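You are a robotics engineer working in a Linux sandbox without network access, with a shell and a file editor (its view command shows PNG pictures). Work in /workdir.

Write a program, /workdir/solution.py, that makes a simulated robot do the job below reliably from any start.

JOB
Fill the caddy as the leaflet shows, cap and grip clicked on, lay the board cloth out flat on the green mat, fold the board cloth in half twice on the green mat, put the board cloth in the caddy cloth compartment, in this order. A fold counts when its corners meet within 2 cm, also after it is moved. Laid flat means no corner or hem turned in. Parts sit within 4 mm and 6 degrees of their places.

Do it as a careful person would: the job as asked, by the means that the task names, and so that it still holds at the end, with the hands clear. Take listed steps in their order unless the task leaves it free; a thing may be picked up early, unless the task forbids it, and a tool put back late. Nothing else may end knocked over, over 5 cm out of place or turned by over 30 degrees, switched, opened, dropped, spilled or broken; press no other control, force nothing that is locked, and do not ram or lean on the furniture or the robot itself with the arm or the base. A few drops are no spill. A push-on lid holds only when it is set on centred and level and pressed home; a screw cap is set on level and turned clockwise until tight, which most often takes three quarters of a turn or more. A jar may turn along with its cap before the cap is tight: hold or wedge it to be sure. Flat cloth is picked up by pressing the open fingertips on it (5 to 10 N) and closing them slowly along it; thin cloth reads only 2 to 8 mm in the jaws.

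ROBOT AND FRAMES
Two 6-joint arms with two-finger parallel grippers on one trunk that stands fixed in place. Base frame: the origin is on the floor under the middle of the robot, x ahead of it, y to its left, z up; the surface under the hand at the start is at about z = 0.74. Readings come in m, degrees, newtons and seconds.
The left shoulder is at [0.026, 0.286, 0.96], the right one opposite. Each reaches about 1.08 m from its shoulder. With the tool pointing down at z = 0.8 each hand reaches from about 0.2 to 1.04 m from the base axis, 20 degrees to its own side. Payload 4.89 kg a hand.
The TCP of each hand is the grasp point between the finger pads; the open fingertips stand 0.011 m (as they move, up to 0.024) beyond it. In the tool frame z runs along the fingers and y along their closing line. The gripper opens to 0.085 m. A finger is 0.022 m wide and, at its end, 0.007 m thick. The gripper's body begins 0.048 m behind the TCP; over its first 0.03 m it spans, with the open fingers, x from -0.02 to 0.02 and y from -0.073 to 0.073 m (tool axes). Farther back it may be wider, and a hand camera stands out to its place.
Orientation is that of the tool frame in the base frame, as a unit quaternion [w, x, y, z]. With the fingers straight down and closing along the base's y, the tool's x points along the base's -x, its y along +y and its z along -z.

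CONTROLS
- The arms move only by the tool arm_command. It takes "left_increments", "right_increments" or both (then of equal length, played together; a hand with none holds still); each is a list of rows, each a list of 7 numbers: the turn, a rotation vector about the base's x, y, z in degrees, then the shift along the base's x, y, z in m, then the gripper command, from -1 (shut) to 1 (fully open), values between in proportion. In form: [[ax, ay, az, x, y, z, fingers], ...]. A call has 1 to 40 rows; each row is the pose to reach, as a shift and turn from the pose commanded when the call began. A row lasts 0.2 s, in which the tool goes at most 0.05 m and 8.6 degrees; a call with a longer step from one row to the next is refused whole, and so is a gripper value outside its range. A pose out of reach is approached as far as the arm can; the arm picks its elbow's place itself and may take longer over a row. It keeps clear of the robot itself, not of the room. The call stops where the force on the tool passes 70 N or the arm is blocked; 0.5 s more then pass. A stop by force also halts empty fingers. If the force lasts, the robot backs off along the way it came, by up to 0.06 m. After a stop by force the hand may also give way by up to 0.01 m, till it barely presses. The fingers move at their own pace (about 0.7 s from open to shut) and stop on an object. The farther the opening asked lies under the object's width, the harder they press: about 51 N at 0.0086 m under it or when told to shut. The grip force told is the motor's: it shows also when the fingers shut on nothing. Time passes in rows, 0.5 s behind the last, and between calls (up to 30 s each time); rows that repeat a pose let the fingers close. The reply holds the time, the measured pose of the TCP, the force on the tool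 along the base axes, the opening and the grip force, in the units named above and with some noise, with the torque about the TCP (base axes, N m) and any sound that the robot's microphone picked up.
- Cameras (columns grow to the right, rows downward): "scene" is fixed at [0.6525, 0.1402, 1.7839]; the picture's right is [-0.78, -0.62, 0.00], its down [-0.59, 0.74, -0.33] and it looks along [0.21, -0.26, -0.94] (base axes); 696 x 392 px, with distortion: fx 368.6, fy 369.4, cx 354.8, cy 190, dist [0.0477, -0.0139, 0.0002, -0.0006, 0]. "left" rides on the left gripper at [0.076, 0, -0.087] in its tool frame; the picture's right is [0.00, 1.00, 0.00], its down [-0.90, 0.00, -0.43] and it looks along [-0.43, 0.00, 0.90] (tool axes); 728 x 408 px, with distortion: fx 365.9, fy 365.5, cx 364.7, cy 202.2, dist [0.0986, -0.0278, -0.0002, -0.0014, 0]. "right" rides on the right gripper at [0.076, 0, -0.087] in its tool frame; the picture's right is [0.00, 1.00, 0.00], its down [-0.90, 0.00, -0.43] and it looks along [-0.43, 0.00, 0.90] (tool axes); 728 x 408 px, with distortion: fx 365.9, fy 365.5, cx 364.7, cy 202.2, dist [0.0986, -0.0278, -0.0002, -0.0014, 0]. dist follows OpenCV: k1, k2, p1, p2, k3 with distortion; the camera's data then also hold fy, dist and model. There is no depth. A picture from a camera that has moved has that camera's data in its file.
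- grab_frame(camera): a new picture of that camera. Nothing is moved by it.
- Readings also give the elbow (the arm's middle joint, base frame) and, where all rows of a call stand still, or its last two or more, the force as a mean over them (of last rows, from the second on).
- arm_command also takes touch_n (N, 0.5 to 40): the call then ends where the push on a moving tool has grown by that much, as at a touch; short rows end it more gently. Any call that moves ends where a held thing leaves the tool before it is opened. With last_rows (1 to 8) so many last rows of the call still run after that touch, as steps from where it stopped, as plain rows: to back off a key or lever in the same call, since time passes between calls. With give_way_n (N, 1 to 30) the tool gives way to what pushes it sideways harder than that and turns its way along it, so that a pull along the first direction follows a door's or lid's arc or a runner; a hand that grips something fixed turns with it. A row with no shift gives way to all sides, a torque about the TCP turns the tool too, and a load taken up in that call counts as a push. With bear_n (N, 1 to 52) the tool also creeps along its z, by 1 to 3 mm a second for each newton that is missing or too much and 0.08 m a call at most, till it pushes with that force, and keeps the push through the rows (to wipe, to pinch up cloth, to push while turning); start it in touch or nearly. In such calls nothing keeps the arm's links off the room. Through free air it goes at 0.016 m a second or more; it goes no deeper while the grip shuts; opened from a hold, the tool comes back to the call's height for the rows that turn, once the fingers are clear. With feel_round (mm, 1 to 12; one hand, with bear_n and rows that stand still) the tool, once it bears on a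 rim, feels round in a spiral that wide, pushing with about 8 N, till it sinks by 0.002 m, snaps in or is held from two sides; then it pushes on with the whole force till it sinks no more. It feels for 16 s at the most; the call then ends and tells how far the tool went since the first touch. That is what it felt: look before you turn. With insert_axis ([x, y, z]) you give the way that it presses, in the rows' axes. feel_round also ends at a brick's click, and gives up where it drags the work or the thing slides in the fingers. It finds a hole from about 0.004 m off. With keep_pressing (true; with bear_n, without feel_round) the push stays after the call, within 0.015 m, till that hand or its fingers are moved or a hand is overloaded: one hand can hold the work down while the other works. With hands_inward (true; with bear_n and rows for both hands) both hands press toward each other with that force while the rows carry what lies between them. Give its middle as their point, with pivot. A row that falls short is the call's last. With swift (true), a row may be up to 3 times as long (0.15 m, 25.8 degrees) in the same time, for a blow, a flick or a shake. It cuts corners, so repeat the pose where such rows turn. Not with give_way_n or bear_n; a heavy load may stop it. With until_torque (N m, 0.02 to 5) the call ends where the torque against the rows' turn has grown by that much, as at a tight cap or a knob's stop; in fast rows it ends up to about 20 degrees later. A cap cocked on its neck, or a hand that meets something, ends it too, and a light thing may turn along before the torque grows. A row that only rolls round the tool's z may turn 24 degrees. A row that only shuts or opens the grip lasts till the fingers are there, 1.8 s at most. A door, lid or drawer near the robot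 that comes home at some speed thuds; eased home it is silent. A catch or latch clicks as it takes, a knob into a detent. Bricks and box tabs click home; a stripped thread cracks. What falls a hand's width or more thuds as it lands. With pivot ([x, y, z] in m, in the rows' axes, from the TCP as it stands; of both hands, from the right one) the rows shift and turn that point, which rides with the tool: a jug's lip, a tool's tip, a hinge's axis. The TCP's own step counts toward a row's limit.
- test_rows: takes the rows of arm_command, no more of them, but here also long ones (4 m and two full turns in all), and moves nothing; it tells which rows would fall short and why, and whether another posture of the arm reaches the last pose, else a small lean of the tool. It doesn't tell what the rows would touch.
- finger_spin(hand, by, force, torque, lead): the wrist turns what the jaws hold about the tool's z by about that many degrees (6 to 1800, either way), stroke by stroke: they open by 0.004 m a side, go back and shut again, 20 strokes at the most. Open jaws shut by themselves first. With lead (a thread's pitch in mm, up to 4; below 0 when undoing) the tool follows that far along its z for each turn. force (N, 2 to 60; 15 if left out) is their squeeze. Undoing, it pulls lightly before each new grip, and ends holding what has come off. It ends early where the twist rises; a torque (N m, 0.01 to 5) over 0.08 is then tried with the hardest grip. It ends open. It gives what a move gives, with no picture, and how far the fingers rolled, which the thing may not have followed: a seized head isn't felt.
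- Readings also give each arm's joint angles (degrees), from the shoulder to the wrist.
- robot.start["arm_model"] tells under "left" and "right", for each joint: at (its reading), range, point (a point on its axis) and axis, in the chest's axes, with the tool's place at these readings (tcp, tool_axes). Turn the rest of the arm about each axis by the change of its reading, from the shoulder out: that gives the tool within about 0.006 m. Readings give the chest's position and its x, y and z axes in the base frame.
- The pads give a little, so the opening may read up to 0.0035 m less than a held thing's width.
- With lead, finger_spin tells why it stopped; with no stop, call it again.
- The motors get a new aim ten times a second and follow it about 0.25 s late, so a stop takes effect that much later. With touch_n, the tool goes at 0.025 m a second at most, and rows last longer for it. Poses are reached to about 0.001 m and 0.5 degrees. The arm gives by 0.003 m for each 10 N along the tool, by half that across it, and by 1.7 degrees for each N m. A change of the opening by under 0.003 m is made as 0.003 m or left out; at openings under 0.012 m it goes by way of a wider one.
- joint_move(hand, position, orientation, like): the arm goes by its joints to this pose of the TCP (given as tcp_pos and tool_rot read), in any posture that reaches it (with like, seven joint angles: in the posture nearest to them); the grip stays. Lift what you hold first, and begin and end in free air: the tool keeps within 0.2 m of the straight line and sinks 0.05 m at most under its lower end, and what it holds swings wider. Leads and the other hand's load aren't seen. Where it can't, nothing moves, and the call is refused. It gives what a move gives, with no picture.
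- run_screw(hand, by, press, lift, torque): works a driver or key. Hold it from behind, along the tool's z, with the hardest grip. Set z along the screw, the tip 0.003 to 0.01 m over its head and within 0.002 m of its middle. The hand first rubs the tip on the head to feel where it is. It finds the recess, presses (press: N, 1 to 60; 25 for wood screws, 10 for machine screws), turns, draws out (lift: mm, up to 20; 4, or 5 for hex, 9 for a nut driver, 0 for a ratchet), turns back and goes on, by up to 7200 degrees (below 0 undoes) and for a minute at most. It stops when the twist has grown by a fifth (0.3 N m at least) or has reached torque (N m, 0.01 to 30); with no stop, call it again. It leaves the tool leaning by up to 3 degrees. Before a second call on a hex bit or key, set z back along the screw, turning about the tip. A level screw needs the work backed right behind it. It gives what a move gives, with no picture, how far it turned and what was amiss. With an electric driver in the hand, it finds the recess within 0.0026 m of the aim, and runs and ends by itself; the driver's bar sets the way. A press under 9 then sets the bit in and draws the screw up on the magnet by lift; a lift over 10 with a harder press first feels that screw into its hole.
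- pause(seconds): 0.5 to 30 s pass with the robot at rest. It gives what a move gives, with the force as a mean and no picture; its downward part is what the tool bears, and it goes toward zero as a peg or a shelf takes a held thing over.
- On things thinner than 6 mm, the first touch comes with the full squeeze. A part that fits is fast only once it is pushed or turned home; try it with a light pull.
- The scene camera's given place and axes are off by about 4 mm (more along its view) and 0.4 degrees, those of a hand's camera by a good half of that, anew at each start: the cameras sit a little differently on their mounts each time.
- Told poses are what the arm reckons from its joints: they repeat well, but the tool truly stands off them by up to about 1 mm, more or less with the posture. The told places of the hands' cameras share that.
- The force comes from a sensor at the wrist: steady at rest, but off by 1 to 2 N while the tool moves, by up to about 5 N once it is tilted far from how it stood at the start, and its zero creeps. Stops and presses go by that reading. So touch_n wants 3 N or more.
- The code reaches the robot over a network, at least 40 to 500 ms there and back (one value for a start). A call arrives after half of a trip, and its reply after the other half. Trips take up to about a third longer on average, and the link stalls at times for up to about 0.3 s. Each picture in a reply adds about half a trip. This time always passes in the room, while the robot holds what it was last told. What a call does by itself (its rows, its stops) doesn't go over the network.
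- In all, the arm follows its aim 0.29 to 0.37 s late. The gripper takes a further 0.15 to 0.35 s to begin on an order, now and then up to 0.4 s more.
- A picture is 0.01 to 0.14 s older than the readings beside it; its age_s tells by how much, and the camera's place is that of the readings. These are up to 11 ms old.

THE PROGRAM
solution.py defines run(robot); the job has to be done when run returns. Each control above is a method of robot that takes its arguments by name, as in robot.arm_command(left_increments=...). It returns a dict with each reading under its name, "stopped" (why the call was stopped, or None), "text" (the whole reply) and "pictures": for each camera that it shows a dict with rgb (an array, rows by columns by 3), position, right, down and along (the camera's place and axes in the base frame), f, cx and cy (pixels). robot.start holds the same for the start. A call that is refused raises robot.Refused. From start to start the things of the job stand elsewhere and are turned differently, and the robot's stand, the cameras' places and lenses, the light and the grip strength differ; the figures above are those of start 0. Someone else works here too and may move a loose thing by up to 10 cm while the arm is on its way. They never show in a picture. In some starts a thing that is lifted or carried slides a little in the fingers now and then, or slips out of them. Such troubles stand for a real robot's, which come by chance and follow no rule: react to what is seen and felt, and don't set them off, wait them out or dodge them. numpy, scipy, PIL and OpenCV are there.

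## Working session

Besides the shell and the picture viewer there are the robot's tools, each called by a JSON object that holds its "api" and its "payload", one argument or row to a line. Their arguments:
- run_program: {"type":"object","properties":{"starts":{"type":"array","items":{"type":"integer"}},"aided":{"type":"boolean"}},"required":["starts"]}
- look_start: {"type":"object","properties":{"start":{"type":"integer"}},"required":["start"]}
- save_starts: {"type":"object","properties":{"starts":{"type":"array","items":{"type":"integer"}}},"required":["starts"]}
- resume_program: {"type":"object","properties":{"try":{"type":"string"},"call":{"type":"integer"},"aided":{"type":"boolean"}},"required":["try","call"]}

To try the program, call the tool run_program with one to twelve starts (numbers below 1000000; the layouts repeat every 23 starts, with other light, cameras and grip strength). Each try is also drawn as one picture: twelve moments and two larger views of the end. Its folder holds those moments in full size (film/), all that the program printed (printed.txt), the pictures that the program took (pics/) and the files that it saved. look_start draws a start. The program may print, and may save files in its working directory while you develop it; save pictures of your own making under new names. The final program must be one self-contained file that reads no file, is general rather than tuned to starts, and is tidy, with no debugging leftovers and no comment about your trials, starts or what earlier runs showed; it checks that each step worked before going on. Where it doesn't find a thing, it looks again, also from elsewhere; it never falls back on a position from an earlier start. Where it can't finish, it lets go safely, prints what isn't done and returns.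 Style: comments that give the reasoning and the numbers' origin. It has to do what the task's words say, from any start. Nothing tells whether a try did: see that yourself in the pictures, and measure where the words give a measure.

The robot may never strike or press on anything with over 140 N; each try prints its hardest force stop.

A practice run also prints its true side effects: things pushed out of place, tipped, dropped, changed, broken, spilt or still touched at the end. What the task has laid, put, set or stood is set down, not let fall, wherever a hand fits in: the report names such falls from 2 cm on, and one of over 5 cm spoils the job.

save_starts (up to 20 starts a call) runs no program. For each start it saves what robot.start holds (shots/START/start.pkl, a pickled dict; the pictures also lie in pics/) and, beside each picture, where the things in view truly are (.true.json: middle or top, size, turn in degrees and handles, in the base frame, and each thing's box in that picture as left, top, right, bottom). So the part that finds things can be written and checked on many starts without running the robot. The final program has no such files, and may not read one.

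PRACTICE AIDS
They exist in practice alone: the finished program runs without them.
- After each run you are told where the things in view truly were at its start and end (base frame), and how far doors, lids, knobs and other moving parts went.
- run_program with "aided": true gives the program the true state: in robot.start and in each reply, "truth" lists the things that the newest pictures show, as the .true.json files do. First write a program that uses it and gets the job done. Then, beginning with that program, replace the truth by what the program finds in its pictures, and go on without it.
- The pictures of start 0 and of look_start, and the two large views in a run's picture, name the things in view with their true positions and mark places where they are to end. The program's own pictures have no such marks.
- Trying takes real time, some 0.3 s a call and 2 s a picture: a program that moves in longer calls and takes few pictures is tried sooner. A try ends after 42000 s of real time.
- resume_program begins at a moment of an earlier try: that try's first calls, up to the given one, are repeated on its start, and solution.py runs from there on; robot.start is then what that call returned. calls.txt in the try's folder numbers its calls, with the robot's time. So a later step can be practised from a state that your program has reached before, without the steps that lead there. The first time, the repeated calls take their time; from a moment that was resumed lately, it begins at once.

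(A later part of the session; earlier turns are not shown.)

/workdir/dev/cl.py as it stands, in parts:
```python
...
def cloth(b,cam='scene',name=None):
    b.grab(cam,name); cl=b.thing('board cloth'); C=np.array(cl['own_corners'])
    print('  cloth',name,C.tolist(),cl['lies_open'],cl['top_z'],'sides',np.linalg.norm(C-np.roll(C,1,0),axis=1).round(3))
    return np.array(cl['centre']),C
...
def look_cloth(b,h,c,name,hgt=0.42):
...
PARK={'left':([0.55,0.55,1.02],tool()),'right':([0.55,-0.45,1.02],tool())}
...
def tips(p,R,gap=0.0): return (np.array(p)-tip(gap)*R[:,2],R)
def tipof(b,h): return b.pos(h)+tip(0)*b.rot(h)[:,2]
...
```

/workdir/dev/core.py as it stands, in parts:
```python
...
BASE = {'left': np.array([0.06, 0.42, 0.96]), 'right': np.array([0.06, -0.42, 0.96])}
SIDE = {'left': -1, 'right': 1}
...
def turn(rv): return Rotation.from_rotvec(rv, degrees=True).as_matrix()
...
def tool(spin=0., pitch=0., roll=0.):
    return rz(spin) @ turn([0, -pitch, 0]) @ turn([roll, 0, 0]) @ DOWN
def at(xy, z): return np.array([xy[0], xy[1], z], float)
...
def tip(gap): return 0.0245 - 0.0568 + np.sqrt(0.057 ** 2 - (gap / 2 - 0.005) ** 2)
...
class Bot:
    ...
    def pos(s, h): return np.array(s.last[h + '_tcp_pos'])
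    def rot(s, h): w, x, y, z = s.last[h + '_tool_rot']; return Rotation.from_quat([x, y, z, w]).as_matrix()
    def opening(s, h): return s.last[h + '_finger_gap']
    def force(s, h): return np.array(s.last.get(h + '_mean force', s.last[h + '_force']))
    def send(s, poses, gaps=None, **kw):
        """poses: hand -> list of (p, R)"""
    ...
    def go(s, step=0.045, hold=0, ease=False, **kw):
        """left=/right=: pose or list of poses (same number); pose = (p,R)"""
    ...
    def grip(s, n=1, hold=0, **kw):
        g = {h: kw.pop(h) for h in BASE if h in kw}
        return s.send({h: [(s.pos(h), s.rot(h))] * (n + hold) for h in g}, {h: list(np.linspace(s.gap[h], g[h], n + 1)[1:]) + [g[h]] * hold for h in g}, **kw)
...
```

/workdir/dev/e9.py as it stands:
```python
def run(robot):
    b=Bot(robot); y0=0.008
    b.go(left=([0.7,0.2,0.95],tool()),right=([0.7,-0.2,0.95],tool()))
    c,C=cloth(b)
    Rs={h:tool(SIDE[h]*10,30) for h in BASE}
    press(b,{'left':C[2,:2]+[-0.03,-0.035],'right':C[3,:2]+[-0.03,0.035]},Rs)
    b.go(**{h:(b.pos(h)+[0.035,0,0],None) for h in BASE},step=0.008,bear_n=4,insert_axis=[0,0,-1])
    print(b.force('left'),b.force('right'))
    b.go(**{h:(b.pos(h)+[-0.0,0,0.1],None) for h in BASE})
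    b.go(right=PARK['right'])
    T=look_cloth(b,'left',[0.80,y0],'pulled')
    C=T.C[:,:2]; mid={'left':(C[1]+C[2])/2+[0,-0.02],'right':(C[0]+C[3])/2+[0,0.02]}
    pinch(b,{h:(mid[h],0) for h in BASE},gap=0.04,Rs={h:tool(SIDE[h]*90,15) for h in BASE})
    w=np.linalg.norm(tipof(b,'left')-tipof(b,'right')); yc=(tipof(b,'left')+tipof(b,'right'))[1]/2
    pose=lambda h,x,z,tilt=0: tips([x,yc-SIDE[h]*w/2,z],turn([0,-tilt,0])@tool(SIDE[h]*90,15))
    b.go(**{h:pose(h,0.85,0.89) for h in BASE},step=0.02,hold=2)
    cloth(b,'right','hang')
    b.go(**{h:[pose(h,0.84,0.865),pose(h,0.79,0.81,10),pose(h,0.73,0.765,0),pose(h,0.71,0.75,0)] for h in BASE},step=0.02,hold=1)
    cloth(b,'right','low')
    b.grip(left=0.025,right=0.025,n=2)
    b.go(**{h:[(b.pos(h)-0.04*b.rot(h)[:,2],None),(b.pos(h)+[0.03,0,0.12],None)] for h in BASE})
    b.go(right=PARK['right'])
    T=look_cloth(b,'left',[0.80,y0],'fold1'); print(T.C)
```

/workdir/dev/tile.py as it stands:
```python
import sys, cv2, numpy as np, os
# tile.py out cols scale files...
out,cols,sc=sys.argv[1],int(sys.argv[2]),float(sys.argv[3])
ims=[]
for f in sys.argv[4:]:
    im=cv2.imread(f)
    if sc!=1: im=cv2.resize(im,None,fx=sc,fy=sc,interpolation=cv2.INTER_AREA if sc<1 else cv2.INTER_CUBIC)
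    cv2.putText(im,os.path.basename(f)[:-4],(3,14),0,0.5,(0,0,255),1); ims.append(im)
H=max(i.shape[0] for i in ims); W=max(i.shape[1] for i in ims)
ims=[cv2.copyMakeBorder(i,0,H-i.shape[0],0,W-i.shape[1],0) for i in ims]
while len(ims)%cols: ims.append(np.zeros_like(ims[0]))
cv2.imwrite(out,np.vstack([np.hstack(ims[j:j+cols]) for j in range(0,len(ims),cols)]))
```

```bash
cd /workdir; sed -i 's/pose(h,0.79,0.81,10),pose(h,0.73,0.765,0),pose(h,0.71,0.75,0)/pose(h,0.79,0.81,20),pose(h,0.73,0.765,40),pose(h,0.71,0.753,45)/; s/(b.pos(h)+\[0.03,0,0.12\],None)/(b.pos(h)+[-0.03,0,0.12],None)/' dev/e9.py
cat dev/core.py dev/cl.py dev/e9.py > solution.py
```

```text
(no output)
```

{"api": "resume_program", "payload": {
  "try": "012_start9",
  "call": 57,
  "aided": true
}}

```text
start 9: the program ran to its end; ended at 242 s after 26 calls; force stops 0; side effects: none; picture: runs/013_start9/film.png
truly, at the start (base frame, m): kit caddy middle [0.881, -0.304, 0.758], turned -89.0 degrees; kit pen middle [0.945, -0.528, 0.812], turned -90.0 degrees; kit pen middle [0.945, -0.436, 0.812], turned -90.0 degrees; kit pen middle [0.945, -0.574, 0.812], turned -90.0 degrees; kit pen middle [0.945, -0.482, 0.812], turned -90.0 degrees; cleaner bottle middle [0.956, -0.623, 0.798], turned 35.0 degrees; eraser pad middle [0.653, -0.49, 0.751], turned -156.0 degrees; spray cap middle [1.027, -0.49, 0.755], turned 69.0 degrees; eraser grip middle [0.789, -0.506, 0.751], turned -138.0 degrees; board cloth middle [0.882, 0.263, 0.758], its own corners [[0.772, 0.229, 0.742], [0.879, 0.228, 0.741], [0.927, 0.386, 0.745], [0.921, 0.161, 0.743]], 30% lying open; green mat top [0.835, 0.008, 0.742], turned -90.0 degrees; caddy cloth compartment top [0.829, -0.305, 0.744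], turned -89.0 degrees
truly, at the end (base frame, m): kit caddy middle [0.881, -0.304, 0.758], turned -89.0 degrees; kit pen middle [0.945, -0.528, 0.812], turned -90.0 degrees; kit pen middle [0.945, -0.436, 0.812], turned -90.0 degrees; kit pen middle [0.945, -0.574, 0.812], turned -90.0 degrees; kit pen middle [0.945, -0.482, 0.812], turned -90.0 degrees; cleaner bottle middle [0.956, -0.623, 0.798], turned 35.0 degrees; eraser pad middle [0.653, -0.49, 0.751], turned -156.0 degrees; spray cap middle [1.027, -0.49, 0.755], turned 69.0 degrees; eraser grip middle [0.789, -0.506, 0.751], turned -138.0 degrees; board cloth middle [0.776, 0.013, 0.744], its own corners [[0.829, -0.144, 0.743], [0.843, 0.152, 0.743], [0.842, 0.172, 0.745], [0.858, -0.125, 0.743]], 53% lying open; green mat top [0.835, 0.008, 0.742], turned -90.0 degrees; caddy cloth compartment top [0.829, -0.305, 0.744], turned -89.0 degrees
  cloth None [[0.712, -0.136, 0.743], [0.71, 0.156, 0.743], [0.982, 0.164, 0.744], [0.979, -0.131, 0.743]] 0.9 0.767 sides [0.267 0.292 0.272 0.295]
pressed [('left', [0.9522, 0.129, 0.747], [-0.9, 2.2, 2.2]), ('right', [0.949, -0.0957, 0.7481], [-1.9, -1.7, 2.0])]
[-2.4  1.7  3.9] [-4.9 -1.7  4.9]
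   pulled area 0.0821 open 0.98 top 0.757 sides [0.273 0.294 0.295 0.293]
pinched left [0.865  0.1449 0.7678] pitch 15.0 0.0048 [0.89 0.04 7.21] 207.0
pinched right [ 0.853  -0.1203  0.7695] pitch 15.0 0.002 [ 0.19 -0.69  7.4 ] 213.1
  cloth hang [[0.865, -0.14, 0.769], [0.85, 0.154, 0.757], [0.852, 0.173, 0.758], [0.873, -0.121, 0.743]] 0.12 0.903 sides [0.033 0.295 0.019 0.295]
  cloth low [[0.829, -0.144, 0.743], [0.843, 0.152, 0.743], [0.842, 0.172, 0.744], [0.859, -0.125, 0.743]] 0.53 0.764 sides [0.036 0.296 0.02  0.297]
   fold1 area 0.0464 open 0.53 top 0.757 sides [0.035 0.296 0.02  0.297]
[[ 0.829 -0.144  0.743]
 [ 0.843  0.152  0.743]
 [ 0.842  0.172  0.745]
 [ 0.858 -0.125  0.743]]
```

```bash
cd /workdir; python3 dev/tile.py /tmp/a.png 2 1 runs/013_start9/t_00_pulled.png runs/013_start9/t_03_fold1.png runs/013_start9/v_01_hang.png runs/013_start9/v_02_low.png
```

```text
(no output)
```

View /tmp/a.png

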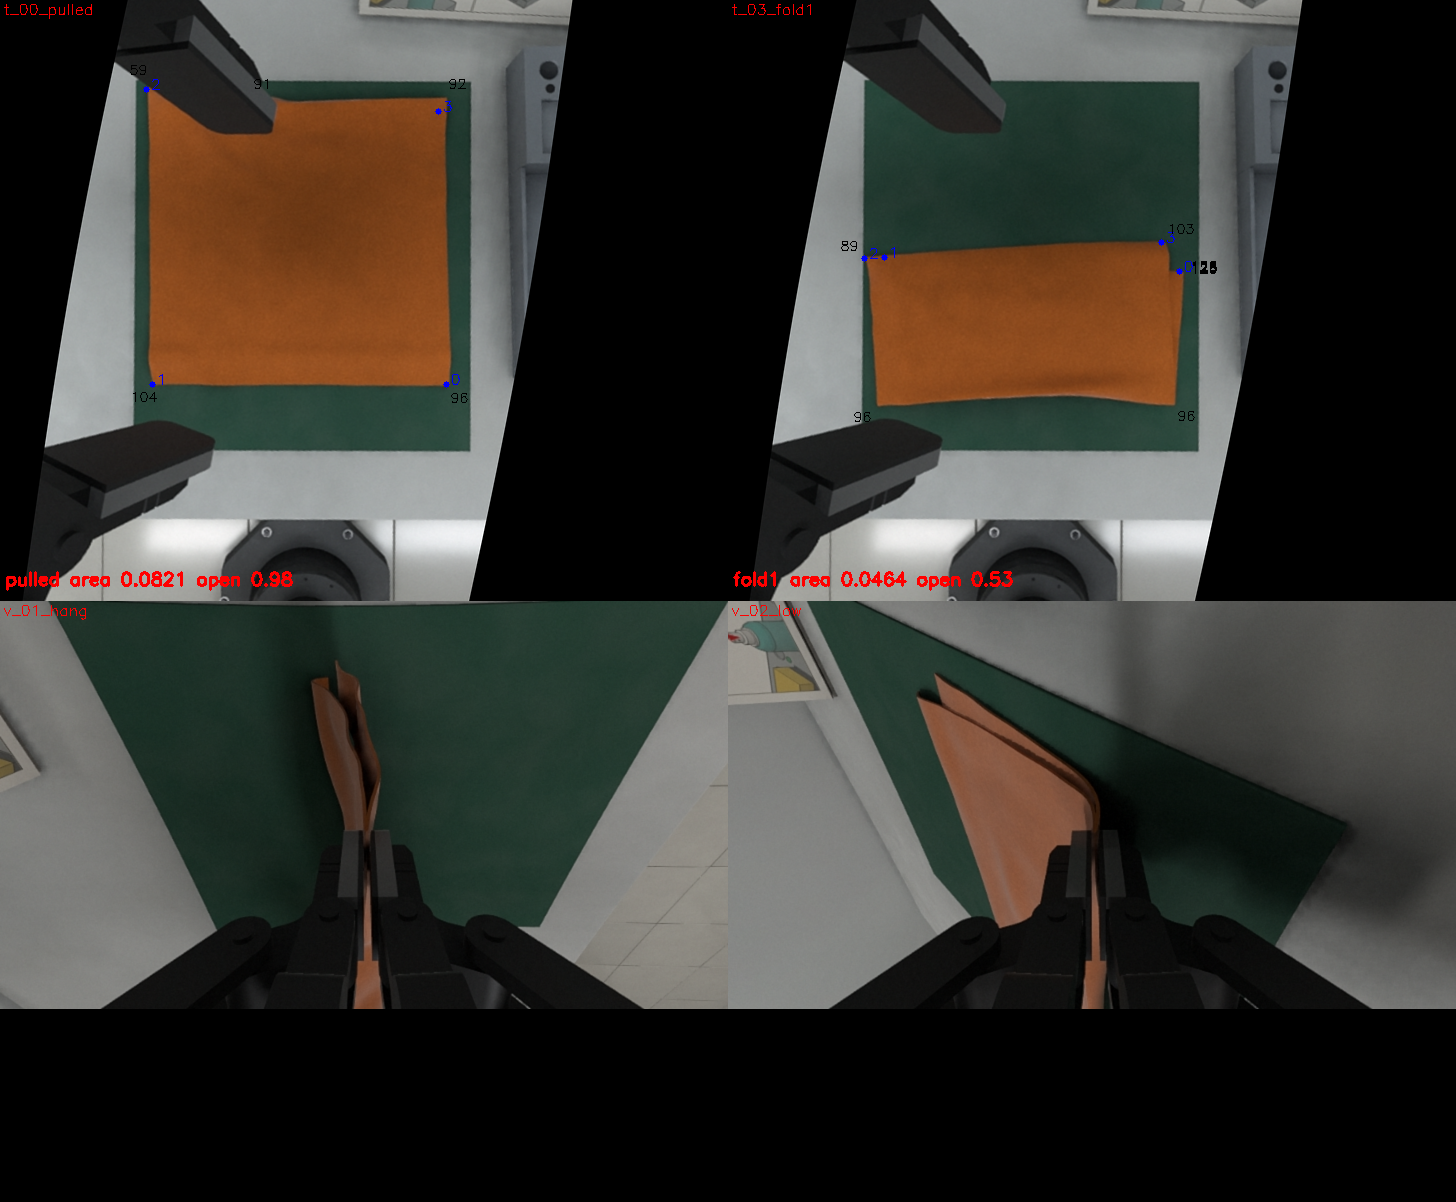

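```bash
cd /workdir; python3 - <<'E'
import cv2,numpy as np
a=cv2.imread('runs/012_start9/t_02_laid2.png')[330:420,130:480]
b=cv2.imread('runs/013_start9/v_01_hang.png')[40:240,270:420]
c=cv2.imread('runs/012_start9/v_01_open.png')[170:408,280:460]
a=cv2.resize(a,None,fx=4,fy=4,interpolation=cv2.INTER_CUBIC)
b=cv2.resize(b,(600,800),interpolation=cv2.INTER_CUBIC); c=cv2.resize(c,(605,800),interpolation=cv2.INTER_CUBIC)
bc=np.hstack([b,c]); bc=cv2.copyMakeBorder(bc,0,0,0,1400-bc.shape[1],0)
cv2.imwrite('/tmp/a.png',np.vstack([a,bc]))
E
```

```text
(no output)
```

View /tmp/a.png

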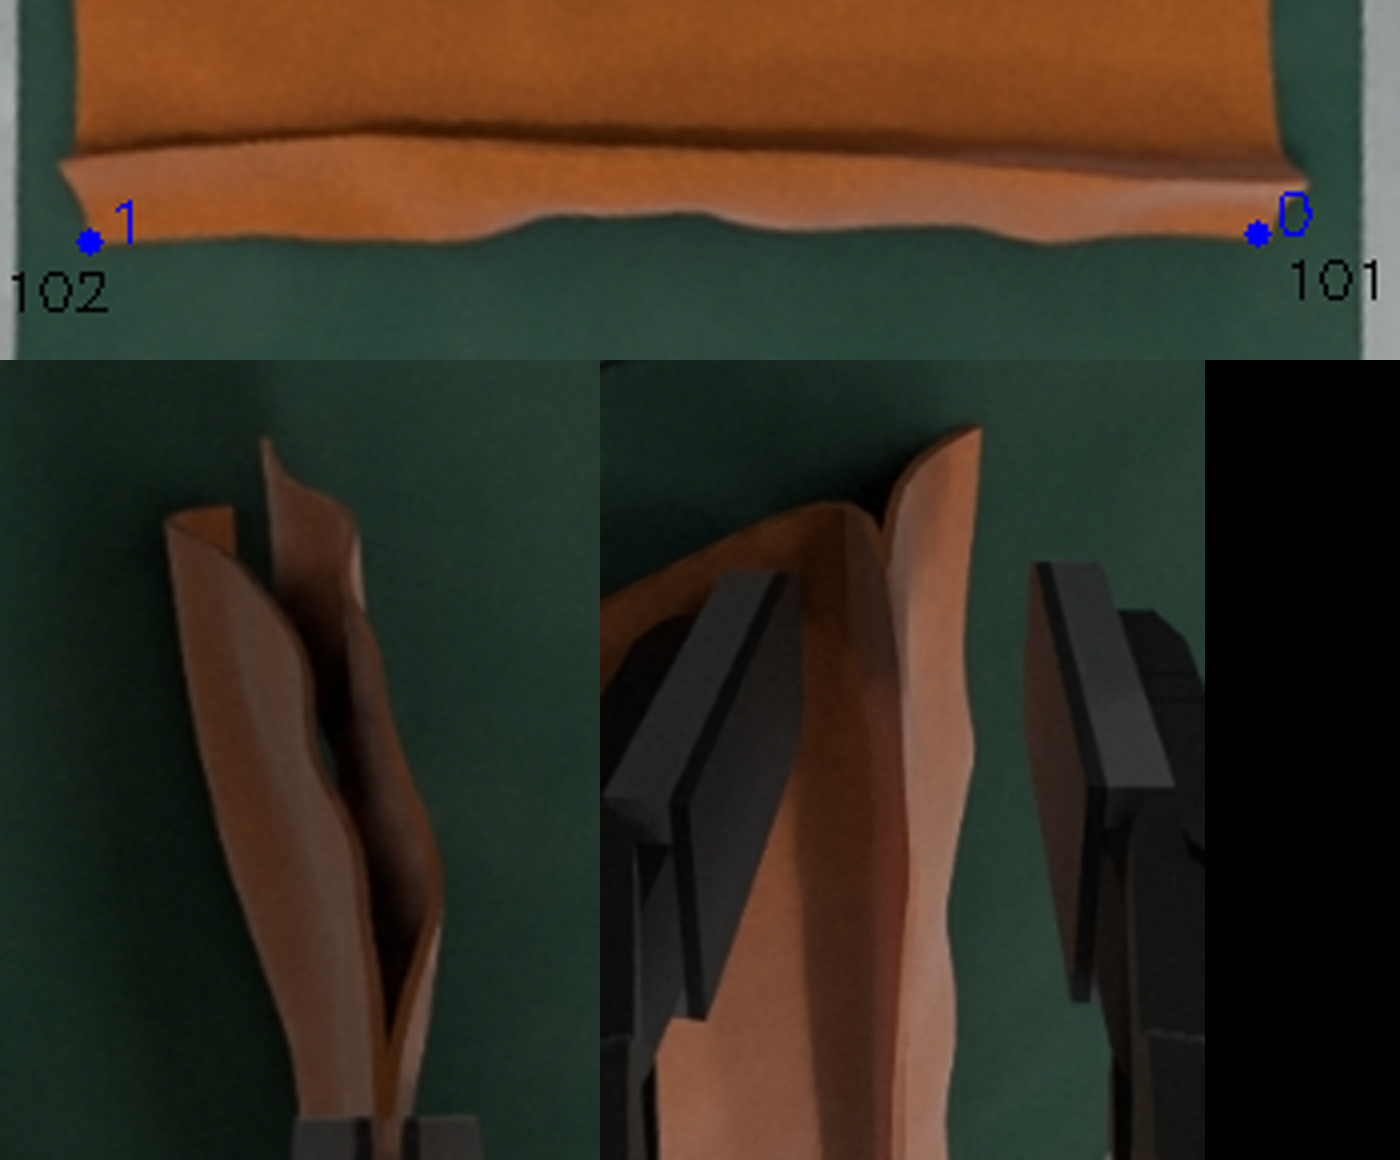

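```bash
cd /workdir; cat >> dev/cl.py <<'E'
def pinch2(b,pts,Rs,gap=0.04,bear=7,n=4,high=0.82):
    for h in pts: b.gap[h]=gap
    tcp=lambda h,z: at(pts[h],z)-tip(gap)*Rs[h][:,2]
    b.go(**{h:[(tcp(h,high),Rs[h]),(tcp(h,0.756),Rs[h])] for h in pts})
    for h in pts: b.go(**{h:(tcp(h,0.735),Rs[h])},touch_n=4)
    b.grip(**{h:0 for h in pts},n=n,hold=2,bear_n=bear,insert_axis=[0,0,-1])
    print('pinched',[(h,tipof(b,h).round(4).tolist(),np.round(pts[h],4).tolist(),b.opening(h)) for h in pts])
E
cat > dev/e9.py <<'E'
def run(robot):
    b=Bot(robot); y0=0.008
    w=0.259
    pose=lambda h,x,z,lean,tilt=0: tips([x,y0-SIDE[h]*w/2,z],turn([0,-tilt,0])@tool(SIDE[h]*90,lean))
    b.go(**{h:[pose(h,0.995,1.05,15,45)] for h in BASE},step=0.03,hold=3,ease=True)
    b.go(**{h:[pose(h,0.99,0.98,15,45),pose(h,0.88,0.84,15,20),pose(h,0.78,0.79,15,-15),pose(h,0.732,0.77,10,-30),pose(h,0.732,0.756,5,-30),pose(h,0.742,0.748,0,0)] for h in BASE},step=0.025,hold=1)
    for h in BASE: b.go(**{h:(b.pos(h)-[0,0,0.015],None)},touch_n=3)
    cloth(b,'right','low')
    n=6
    b.send({h:[(b.pos(h)+[-0.03*min(k,n)/n,0,0],b.rot(h)) for k in range(1,n+3)] for h in BASE},{h:[0.05*min(k,n)/n for k in range(1,n+3)] for h in BASE},bear_n=5,insert_axis=[0,0,-1])
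    print(b.force('left'),b.force('right'),b.opening('left'))
    cloth(b,'right','open')
    b.go(**{h:(b.pos(h)+[0.0,0,0.12],None) for h in BASE})
    c,C=cloth(b)
    mid={'left':(C[1]+C[2])[:2]/2+[0,-0.02],'right':(C[0]+C[3])[:2]/2+[0,0.02]}
    pinch2(b,mid,{h:tool(SIDE[h]*90,10) for h in BASE})
    w=np.linalg.norm(tipof(b,'left')-tipof(b,'right')); yc=(tipof(b,'left')+tipof(b,'right'))[1]/2
    pose=lambda h,x,z,tilt=0: tips([x,yc-SIDE[h]*w/2,z],turn([0,-tilt,0])@tool(SIDE[h]*90,10))
    b.go(**{h:pose(h,0.85,0.89) for h in BASE},step=0.02,hold=2)
    cloth(b,'right','hang')
    b.go(**{h:[pose(h,0.84,0.865),pose(h,0.79,0.81,20),pose(h,0.73,0.765,40),pose(h,0.71,0.753,45)] for h in BASE},step=0.02,hold=1)
    b.grip(left=0.025,right=0.025,n=2)
    b.go(**{h:[(b.pos(h)-0.04*b.rot(h)[:,2],None),(b.pos(h)+[-0.03,0,0.12],None)] for h in BASE})
    b.go(right=PARK['right'])
    T=look_cloth(b,'left',[0.80,y0],'fold1'); print(T.C.tolist())
E
cat dev/core.py dev/cl.py dev/e9.py > solution.py
```

```text
(no output)
```

{"api": "resume_program", "payload": {
  "try": "011_start9",
  "call": 48,
  "aided": true
}}

```text
start 9: the program ran to its end; ended at 194 s after 22 calls; force stops 0; side effects: none; picture: runs/014_start9/film.png
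truly, at the start (base frame, m): kit caddy middle [0.881, -0.304, 0.758], turned -89.0 degrees; kit pen middle [0.945, -0.528, 0.812], turned -90.0 degrees; kit pen middle [0.945, -0.436, 0.812], turned -90.0 degrees; kit pen middle [0.945, -0.574, 0.812], turned -90.0 degrees; kit pen middle [0.945, -0.482, 0.812], turned -90.0 degrees; cleaner bottle middle [0.956, -0.623, 0.798], turned 35.0 degrees; eraser pad middle [0.653, -0.49, 0.751], turned -156.0 degrees; spray cap middle [1.027, -0.49, 0.755], turned 69.0 degrees; eraser grip middle [0.789, -0.506, 0.751], turned -138.0 degrees; board cloth middle [0.882, 0.263, 0.758], its own corners [[0.772, 0.229, 0.742], [0.879, 0.228, 0.741], [0.927, 0.386, 0.745], [0.921, 0.161, 0.743]], 30% lying open; green mat top [0.835, 0.008, 0.742], turned -90.0 degrees; caddy cloth compartment top [0.829, -0.305, 0.744], turned -89.0 degrees
truly, at the end (base frame, m): kit caddy middle [0.881, -0.304, 0.758], turned -89.0 degrees; kit pen middle [0.945, -0.528, 0.812], turned -90.0 degrees; kit pen middle [0.945, -0.436, 0.812], turned -90.0 degrees; kit pen middle [0.945, -0.574, 0.812], turned -90.0 degrees; kit pen middle [0.945, -0.482, 0.812], turned -90.0 degrees; cleaner bottle middle [0.956, -0.623, 0.798], turned 35.0 degrees; eraser pad middle [0.653, -0.49, 0.751], turned -156.0 degrees; spray cap middle [1.027, -0.49, 0.755], turned 69.0 degrees; eraser grip middle [0.789, -0.506, 0.751], turned -138.0 degrees; board cloth middle [0.772, 0.014, 0.746], its own corners [[0.811, -0.135, 0.743], [0.836, 0.159, 0.743], [0.827, 0.165, 0.75], [0.814, -0.13, 0.748]], 48% lying open; green mat top [0.835, 0.008, 0.742], turned -90.0 degrees; caddy cloth compartment top [0.829, -0.305, 0.744], turned -89.0 degrees
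  cloth low [[0.73, -0.138, 0.743], [0.73, 0.158, 0.743], [0.982, 0.165, 0.746], [0.979, -0.13, 0.743]] 0.87 0.763 sides [0.249 0.296 0.252 0.295]
[-0.12 -0.2   0.98] [-0.23 -0.24  0.99] 0.0504
  cloth open [[0.719, -0.136, 0.743], [0.724, 0.157, 0.743], [0.982, 0.165, 0.746], [0.979, -0.13, 0.743]] 0.88 0.759 sides [0.26  0.293 0.258 0.295]
  cloth None [[0.718, -0.136, 0.744], [0.721, 0.156, 0.743], [0.982, 0.165, 0.746], [0.979, -0.13, 0.743]] 0.88 0.765 sides [0.261 0.292 0.261 0.295]
pinched [('left', [0.8524, 0.1395, 0.7437], [0.8515, 0.1405], 0.0024), ('right', [0.8505, -0.1122, 0.7449], [0.8485, -0.113], 0.0024)]
  cloth hang [[0.81, -0.134, 0.744], [0.835, 0.16, 0.743], [0.844, 0.165, 0.768], [0.836, -0.13, 0.778]] 0.15 0.899 sides [0.043 0.295 0.027 0.295]
   fold1 area 0.0412 open 0.48 top 0.762 sides [0.008 0.295 0.013 0.295]
[[0.811, -0.135, 0.743], [0.836, 0.159, 0.743], [0.827, 0.165, 0.75], [0.814, -0.13, 0.748]]
```

```bash
cd /workdir; python3 dev/tile.py /tmp/a.png 2 0.9 runs/014_start9/v_00_low.png runs/014_start9/v_01_open.png runs/014_start9/v_02_hang.png runs/014_start9/t_03_fold1.png
```

```text
(no output)
```

View /tmp/a.png

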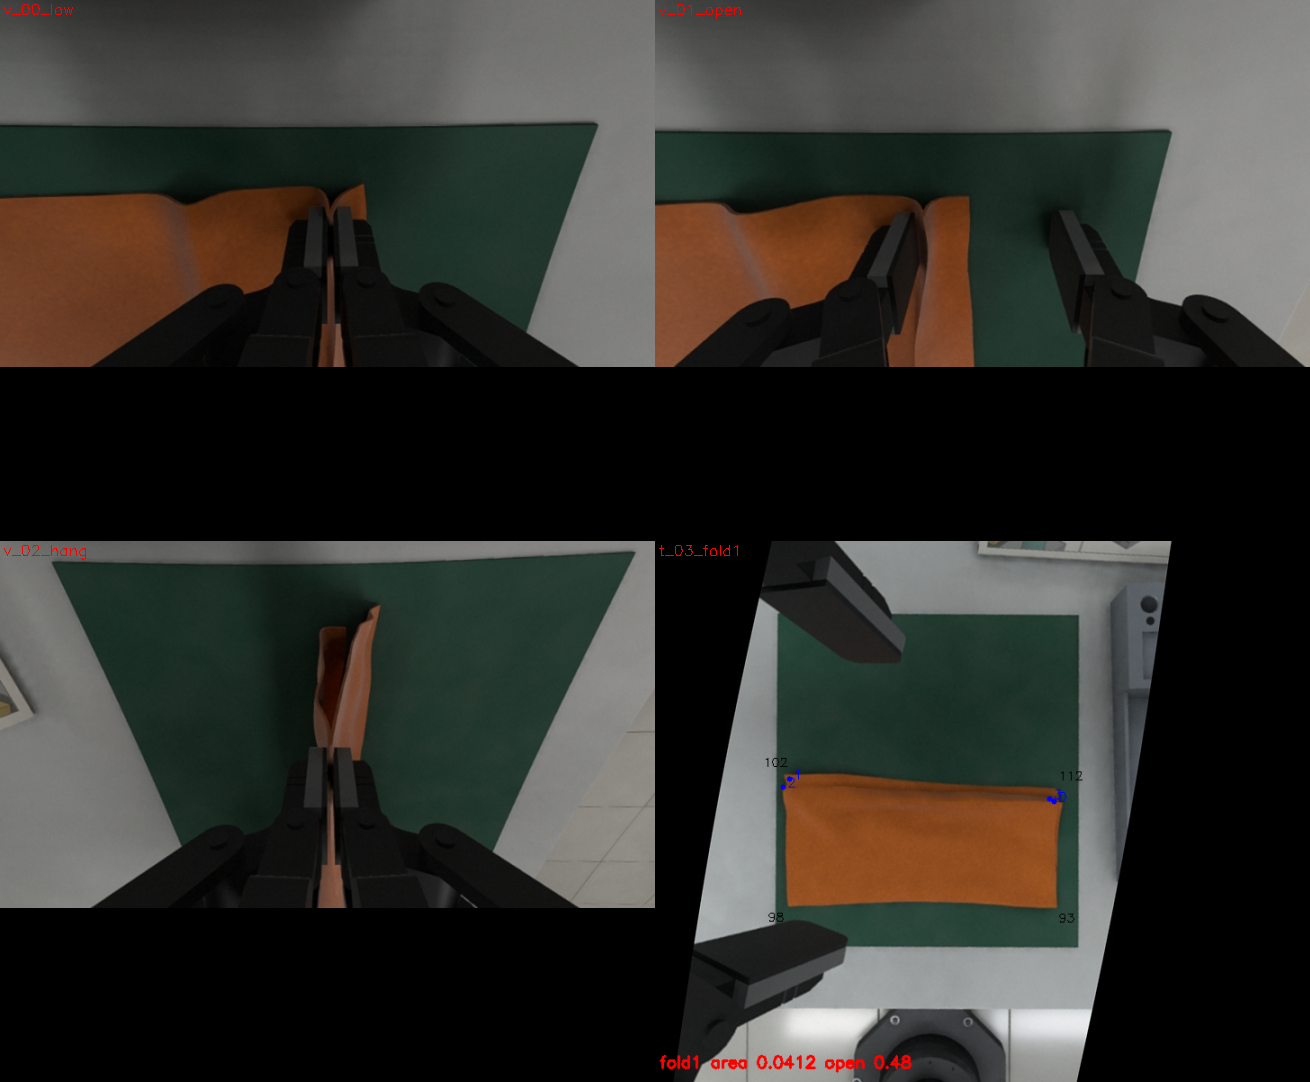

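```bash
cd /workdir; python3 - <<'E'
s=open('dev/e9.py').read()
s=s.replace("pose(h,0.742,0.748,0,0)","pose(h,0.736,0.748,0,0)")
s=s.replace("""    cloth(b,'right','low')
""","""    b.go(**{h:(b.pos(h)-[0,0,0.003],None) for h in BASE},hold=2); print(b.force('left'),b.force('right'),tipof(b,'left'),tipof(b,'right'))
""")
s=s.replace("[-0.03*min(k,n)/n,0,0]","[-0.025*min(k,n)/n,0,-0.0015*(min(k,n)/n)**2]").replace("0.05*min(k,n)/n","0.045*min(k,n)/n").replace(",bear_n=5,insert_axis=[0,0,-1])",")")
s=s.replace("pose(h,0.85,0.89)","pose(h,0.87,0.90)").replace("[pose(h,0.84,0.865),pose(h,0.79,0.81,20),pose(h,0.73,0.765,40),pose(h,0.71,0.753,45)]","[pose(h,0.87,0.885,10),pose(h,0.80,0.825,20),pose(h,0.73,0.77,40),pose(h,0.70,0.753,45)]")
open('dev/e9.py','w').write(s)
E
cat dev/core.py dev/cl.py dev/e9.py > solution.py
```

```text
(no output)
```

{"api": "resume_program", "payload": {
  "try": "011_start9",
  "call": 48,
  "aided": true
}}

```text
start 9: the program ran to its end; ended at 194 s after 22 calls; force stops 0; side effects: none; picture: runs/015_start9/film.png
truly, at the start (base frame, m): kit caddy middle [0.881, -0.304, 0.758], turned -89.0 degrees; kit pen middle [0.945, -0.528, 0.812], turned -90.0 degrees; kit pen middle [0.945, -0.436, 0.812], turned -90.0 degrees; kit pen middle [0.945, -0.574, 0.812], turned -90.0 degrees; kit pen middle [0.945, -0.482, 0.812], turned -90.0 degrees; cleaner bottle middle [0.956, -0.623, 0.798], turned 35.0 degrees; eraser pad middle [0.653, -0.49, 0.751], turned -156.0 degrees; spray cap middle [1.027, -0.49, 0.755], turned 69.0 degrees; eraser grip middle [0.789, -0.506, 0.751], turned -138.0 degrees; board cloth middle [0.882, 0.263, 0.758], its own corners [[0.772, 0.229, 0.742], [0.879, 0.228, 0.741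], [0.927, 0.386, 0.745], [0.921, 0.161, 0.743]], 30% lying open; green mat top [0.835, 0.008, 0.742], turned -90.0 degrees; caddy cloth compartment top [0.829, -0.305, 0.744], turned -89.0 degrees
truly, at the end (base frame, m): kit caddy middle [0.881, -0.304, 0.758], turned -89.0 degrees; kit pen middle [0.945, -0.528, 0.812], turned -90.0 degrees; kit pen middle [0.945, -0.436, 0.812], turned -90.0 degrees; kit pen middle [0.945, -0.574, 0.812], turned -90.0 degrees; kit pen middle [0.945, -0.482, 0.812], turned -90.0 degrees; cleaner bottle middle [0.956, -0.623, 0.798], turned 35.0 degrees; eraser pad middle [0.653, -0.49, 0.751], turned -156.0 degrees; spray cap middle [1.027, -0.49, 0.755], turned 69.0 degrees; eraser grip middle [0.789, -0.506, 0.751], turned -138.0 degrees; board cloth middle [0.767, 0.014, 0.745], its own corners [[0.835, -0.144, 0.743], [0.845, 0.152, 0.744], [0.816, 0.174, 0.746], [0.832, -0.125, 0.745]], 53% lying open; green mat top [0.835, 0.008, 0.742], turned -90.0 degrees; caddy cloth compartment top [0.829, -0.305, 0.744], turned -89.0 degrees
[-1.42  0.34  5.12] [-1.05 -0.52  4.91] [0.7357 0.1376 0.7454] [ 0.7364 -0.1213  0.7458]
[0.26 0.   0.48] [ 0.08  0.14 -0.01] 0.0448
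  cloth open [[0.699, -0.137, 0.743], [0.7, 0.157, 0.743], [0.982, 0.164, 0.746], [0.979, -0.13, 0.743]] 0.94 0.756 sides [0.28  0.294 0.282 0.294]
  cloth None [[0.699, -0.137, 0.743], [0.7, 0.157, 0.743], [0.982, 0.164, 0.746], [0.979, -0.13, 0.743]] 0.94 0.756 sides [0.28  0.294 0.282 0.294]
pinched [('left', [0.8417, 0.1397, 0.7438], [0.841, 0.1405], 0.0024), ('right', [0.8382, -0.1128, 0.745], [0.839, -0.1135], 0.0024)]
  cloth hang [[0.861, -0.144, 0.764], [0.856, 0.152, 0.756], [0.857, 0.172, 0.782], [0.865, -0.123, 0.769]] 0.1 0.907 sides [0.022 0.296 0.033 0.295]
   fold1 area 0.0461 open 0.53 top 0.757 sides [0.019 0.296 0.036 0.299]
[[0.835, -0.144, 0.743], [0.845, 0.152, 0.744], [0.816, 0.174, 0.746], [0.832, -0.125, 0.745]]
```

```bash
cd /workdir; python3 dev/tile.py /tmp/a.png 3 0.8 runs/015_start9/v_00_open.png runs/015_start9/v_01_hang.png runs/015_start9/t_02_fold1.png
```

```text
(no output)
```

View /tmp/a.png

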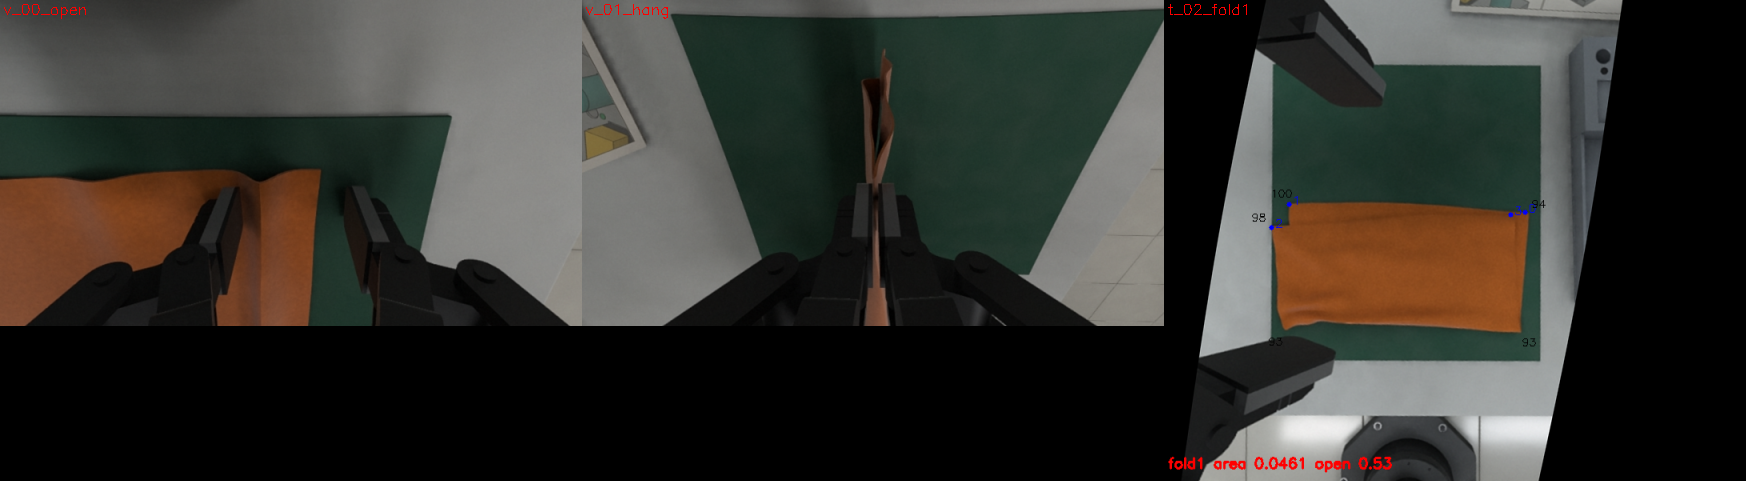

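```bash
cd /workdir; python3 - <<'E'
s=open('dev/e9.py').read()
s=s.replace("""    for h in BASE: b.go(**{h:(b.pos(h)-[0,0,0.015],None)},touch_n=3)
    b.go(**{h:(b.pos(h)-[0,0,0.003],None) for h in BASE},hold=2); print(b.force('left'),b.force('right'),tipof(b,'left'),tipof(b,'right'))
""","""    b.go(**{h:pose(h,0.736,0.7425,0,0) for h in BASE},hold=2); print(b.force('left'),b.force('right'),tipof(b,'left'),tipof(b,'right'))
""")
s=s.replace("[-0.025*min(k,n)/n,0,-0.0015*(min(k,n)/n)**2]","[-0.035*min(k,n)/n,0,-0.002-0.003*(min(k,n)/n)**2]")
s=s.replace("""    pinch2(b,mid""","""    b.go(right=PARK['right'])
    T=look_cloth(b,'left',[0.80,y0],'flat')
    b.go(left=([0.8,0.14,0.9],tool(-90)),right=([0.8,-0.14,0.9],tool(90)))
    pinch2(b,mid""")
open('dev/e9.py','w').write(s)
E
cat dev/core.py dev/cl.py dev/e9.py > solution.py
```

```text
(no output)
```

{"api": "resume_program", "payload": {
  "try": "011_start9",
  "call": 48,
  "aided": true
}}

```text
start 9: the program ran to its end; ended at 213 s after 26 calls; force stops 0; side effects: none; picture: runs/016_start9/film.png
truly, at the start (base frame, m): kit caddy middle [0.881, -0.304, 0.758], turned -89.0 degrees; kit pen middle [0.945, -0.528, 0.812], turned -90.0 degrees; kit pen middle [0.945, -0.436, 0.812], turned -90.0 degrees; kit pen middle [0.945, -0.574, 0.812], turned -90.0 degrees; kit pen middle [0.945, -0.482, 0.812], turned -90.0 degrees; cleaner bottle middle [0.956, -0.623, 0.798], turned 35.0 degrees; eraser pad middle [0.653, -0.49, 0.751], turned -156.0 degrees; spray cap middle [1.027, -0.49, 0.755], turned 69.0 degrees; eraser grip middle [0.789, -0.506, 0.751], turned -138.0 degrees; board cloth middle [0.882, 0.263, 0.758], its own corners [[0.772, 0.229, 0.742], [0.879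, 0.228, 0.741], [0.927, 0.386, 0.745], [0.921, 0.161, 0.743]], 30% lying open; green mat top [0.835, 0.008, 0.742], turned -90.0 degrees; caddy cloth compartment top [0.829, -0.305, 0.744], turned -89.0 degrees
truly, at the end (base frame, m): kit caddy middle [0.881, -0.304, 0.758], turned -89.0 degrees; kit pen middle [0.945, -0.528, 0.812], turned -90.0 degrees; kit pen middle [0.945, -0.436, 0.812], turned -90.0 degrees; kit pen middle [0.945, -0.574, 0.812], turned -90.0 degrees; kit pen middle [0.945, -0.482, 0.812], turned -90.0 degrees; cleaner bottle middle [0.956, -0.623, 0.798], turned 35.0 degrees; eraser pad middle [0.653, -0.49, 0.751], turned -156.0 degrees; spray cap middle [1.027, -0.49, 0.755], turned 69.0 degrees; eraser grip middle [0.789, -0.506, 0.751], turned -138.0 degrees; board cloth middle [0.764, 0.014, 0.744], its own corners [[0.835, -0.137, 0.743], [0.833, 0.161, 0.743], [0.831, 0.167, 0.747], [0.831, -0.13, 0.745]], 52% lying open; green mat top [0.835, 0.008, 0.742], turned -90.0 degrees; caddy cloth compartment top [0.829, -0.305, 0.744], turned -89.0 degrees
[-3.83  0.78  7.86] [ 0.43 -0.76  7.17] [0.7355 0.1375 0.7452] [ 0.7366 -0.1213  0.7462]
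[3.02 0.01 4.38] [ 4.2 -0.3  6. ] 0.0452
  cloth open [[0.687, -0.137, 0.743], [0.689, 0.157, 0.743], [0.98, 0.164, 0.746], [0.976, -0.132, 0.743]] 0.98 0.753 sides [0.289 0.294 0.291 0.296]
  cloth None [[0.687, -0.137, 0.743], [0.689, 0.157, 0.743], [0.979, 0.164, 0.746], [0.976, -0.132, 0.743]] 0.98 0.753 sides [0.289 0.294 0.29  0.296]
   flat area 0.0850 open 0.98 top 0.753 sides [0.289 0.294 0.29  0.296]
pinched [('left', [0.8349, 0.1404, 0.7439], [0.834, 0.1405], 0.0028), ('right', [0.832, -0.1141, 0.7451], [0.8315, -0.1145], 0.0024)]
  cloth hang [[0.865, -0.137, 0.761], [0.861, 0.161, 0.764], [0.865, 0.167, 0.767], [0.868, -0.13, 0.772]] 0.08 0.912 sides [0.013 0.298 0.008 0.297]
   fold1 area 0.0451 open 0.52 top 0.751 sides [0.008 0.298 0.007 0.297]
[[0.835, -0.137, 0.743], [0.833, 0.161, 0.743], [0.831, 0.167, 0.747], [0.831, -0.13, 0.745]]
```

```bash
cd /workdir; python3 dev/tile.py /tmp/a.png 2 1 runs/016_start9/t_01_flat.png runs/016_start9/t_03_fold1.png; tail -3 runs/016_start9/calls.txt
```

```text
72 210.1 s arm_command
73 212.2 s arm_command
74 212.7 s grab_frame
```

View /tmp/a.png

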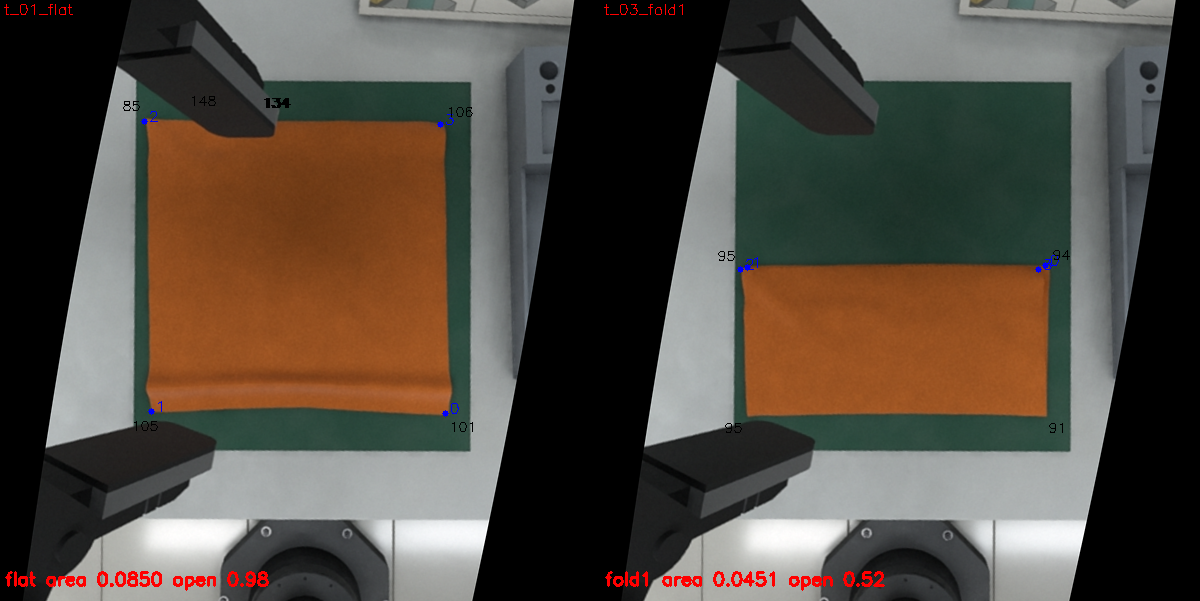

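```bash
cd /workdir; cat > dev/e10.py <<'E'
def run(robot):
    b=Bot(robot); y0=0.008; h='left'
    c,C=cloth(b)
    q=np.array([C[:,0].mean()-0.065,C[:,1].mean()])
    b.go(left=(at(q,0.9),tool(0)))
    pinch2(b,{h:q},{h:tool(0)},gap=0.04)
    pose=lambda y,z,tilt=0: tips([q[0],y,z],turn([tilt,0,0])@tool(0))
    y=q[1]
    b.go(left=pose(y,0.90),step=0.02,hold=2)
    cloth(b,'left','hang')
    b.go(left=[pose(y,0.885,-10),pose(y+0.07,0.825,-20),pose(y+0.12,0.775,-40),pose(y+0.145,0.756,-45)],step=0.02,hold=1)
    cloth(b,'left','low')
    b.grip(left=0.03,n=2)
    b.go(left=[(b.pos(h)-0.04*b.rot(h)[:,2],None),(b.pos(h)+[0,0.03,0.12],None)])
    T=look_cloth(b,'left',[0.78,y0],'fold2'); print(T.C.tolist())
E
cat dev/core.py dev/cl.py dev/e10.py > solution.py
```

```text
(no output)
```

{"api": "resume_program", "payload": {
  "try": "016_start9",
  "call": 74,
  "aided": true
}}

```text
start 9: the program ran to its end; ended at 251 s after 13 calls; force stops 0; side effects: none; picture: runs/017_start9/film.png
truly, at the start (base frame, m): kit caddy middle [0.881, -0.304, 0.758], turned -89.0 degrees; kit pen middle [0.945, -0.528, 0.812], turned -90.0 degrees; kit pen middle [0.945, -0.436, 0.812], turned -90.0 degrees; kit pen middle [0.945, -0.574, 0.812], turned -90.0 degrees; kit pen middle [0.945, -0.482, 0.812], turned -90.0 degrees; cleaner bottle middle [0.956, -0.623, 0.798], turned 35.0 degrees; eraser pad middle [0.653, -0.49, 0.751], turned -156.0 degrees; spray cap middle [1.027, -0.49, 0.755], turned 69.0 degrees; eraser grip middle [0.789, -0.506, 0.751], turned -138.0 degrees; board cloth middle [0.882, 0.263, 0.758], its own corners [[0.772, 0.229, 0.742], [0.879, 0.228, 0.741], [0.927, 0.386, 0.745], [0.921, 0.161, 0.743]], 30% lying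 open; green mat top [0.835, 0.008, 0.742], turned -90.0 degrees; caddy cloth compartment top [0.829, -0.305, 0.744], turned -89.0 degrees
truly, at the end (base frame, m): kit caddy middle [0.881, -0.304, 0.758], turned -89.0 degrees; kit pen middle [0.945, -0.528, 0.812], turned -90.0 degrees; kit pen middle [0.945, -0.436, 0.812], turned -90.0 degrees; kit pen middle [0.945, -0.574, 0.812], turned -90.0 degrees; kit pen middle [0.945, -0.482, 0.812], turned -90.0 degrees; cleaner bottle middle [0.956, -0.623, 0.798], turned 35.0 degrees; eraser pad middle [0.653, -0.49, 0.751], turned -156.0 degrees; spray cap middle [1.027, -0.49, 0.755], turned 69.0 degrees; eraser grip middle [0.789, -0.506, 0.751], turned -138.0 degrees; board cloth middle [0.763, 0.074, 0.752], its own corners [[0.747, -0.079, 0.743], [0.772, 0.148, 0.743], [0.831, 0.032, 0.743], [0.832, 0.034, 0.743]], 32% lying open; green mat top [0.835, 0.008, 0.742], turned -90.0 degrees; caddy cloth compartment top [0.829, -0.305, 0.744], turned -89.0 degrees
  cloth None [[0.835, -0.137, 0.743], [0.833, 0.161, 0.743], [0.831, 0.167, 0.747], [0.831, -0.13, 0.745]] 0.52 0.751 sides [0.008 0.298 0.007 0.297]
pinched [('left', [0.7686, 0.015, 0.7426], [0.7675, 0.0152], 0.0024)]
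  cloth hang [[0.786, -0.126, 0.743], [0.772, 0.148, 0.744], [0.832, 0.029, 0.764], [0.812, 0.013, 0.764]] 0.25 0.912 sides [0.143 0.274 0.135 0.026]
  cloth low [[0.747, -0.079, 0.743], [0.772, 0.148, 0.743], [0.83, 0.032, 0.743], [0.832, 0.034, 0.743]] 0.31 0.779 sides [0.141 0.228 0.13  0.003]
   fold2 area 0.0272 open 0.32 top 0.779 sides [0.141 0.228 0.13  0.002]
[[0.747, -0.079, 0.743], [0.772, 0.148, 0.743], [0.831, 0.032, 0.743], [0.832, 0.034, 0.743]]
```

```bash
cd /workdir; python3 dev/tile.py /tmp/a.png 3 0.8 runs/017_start9/v_00_hang.png runs/017_start9/v_01_low.png runs/017_start9/t_02_fold2.png
```

```text
(no output)
```

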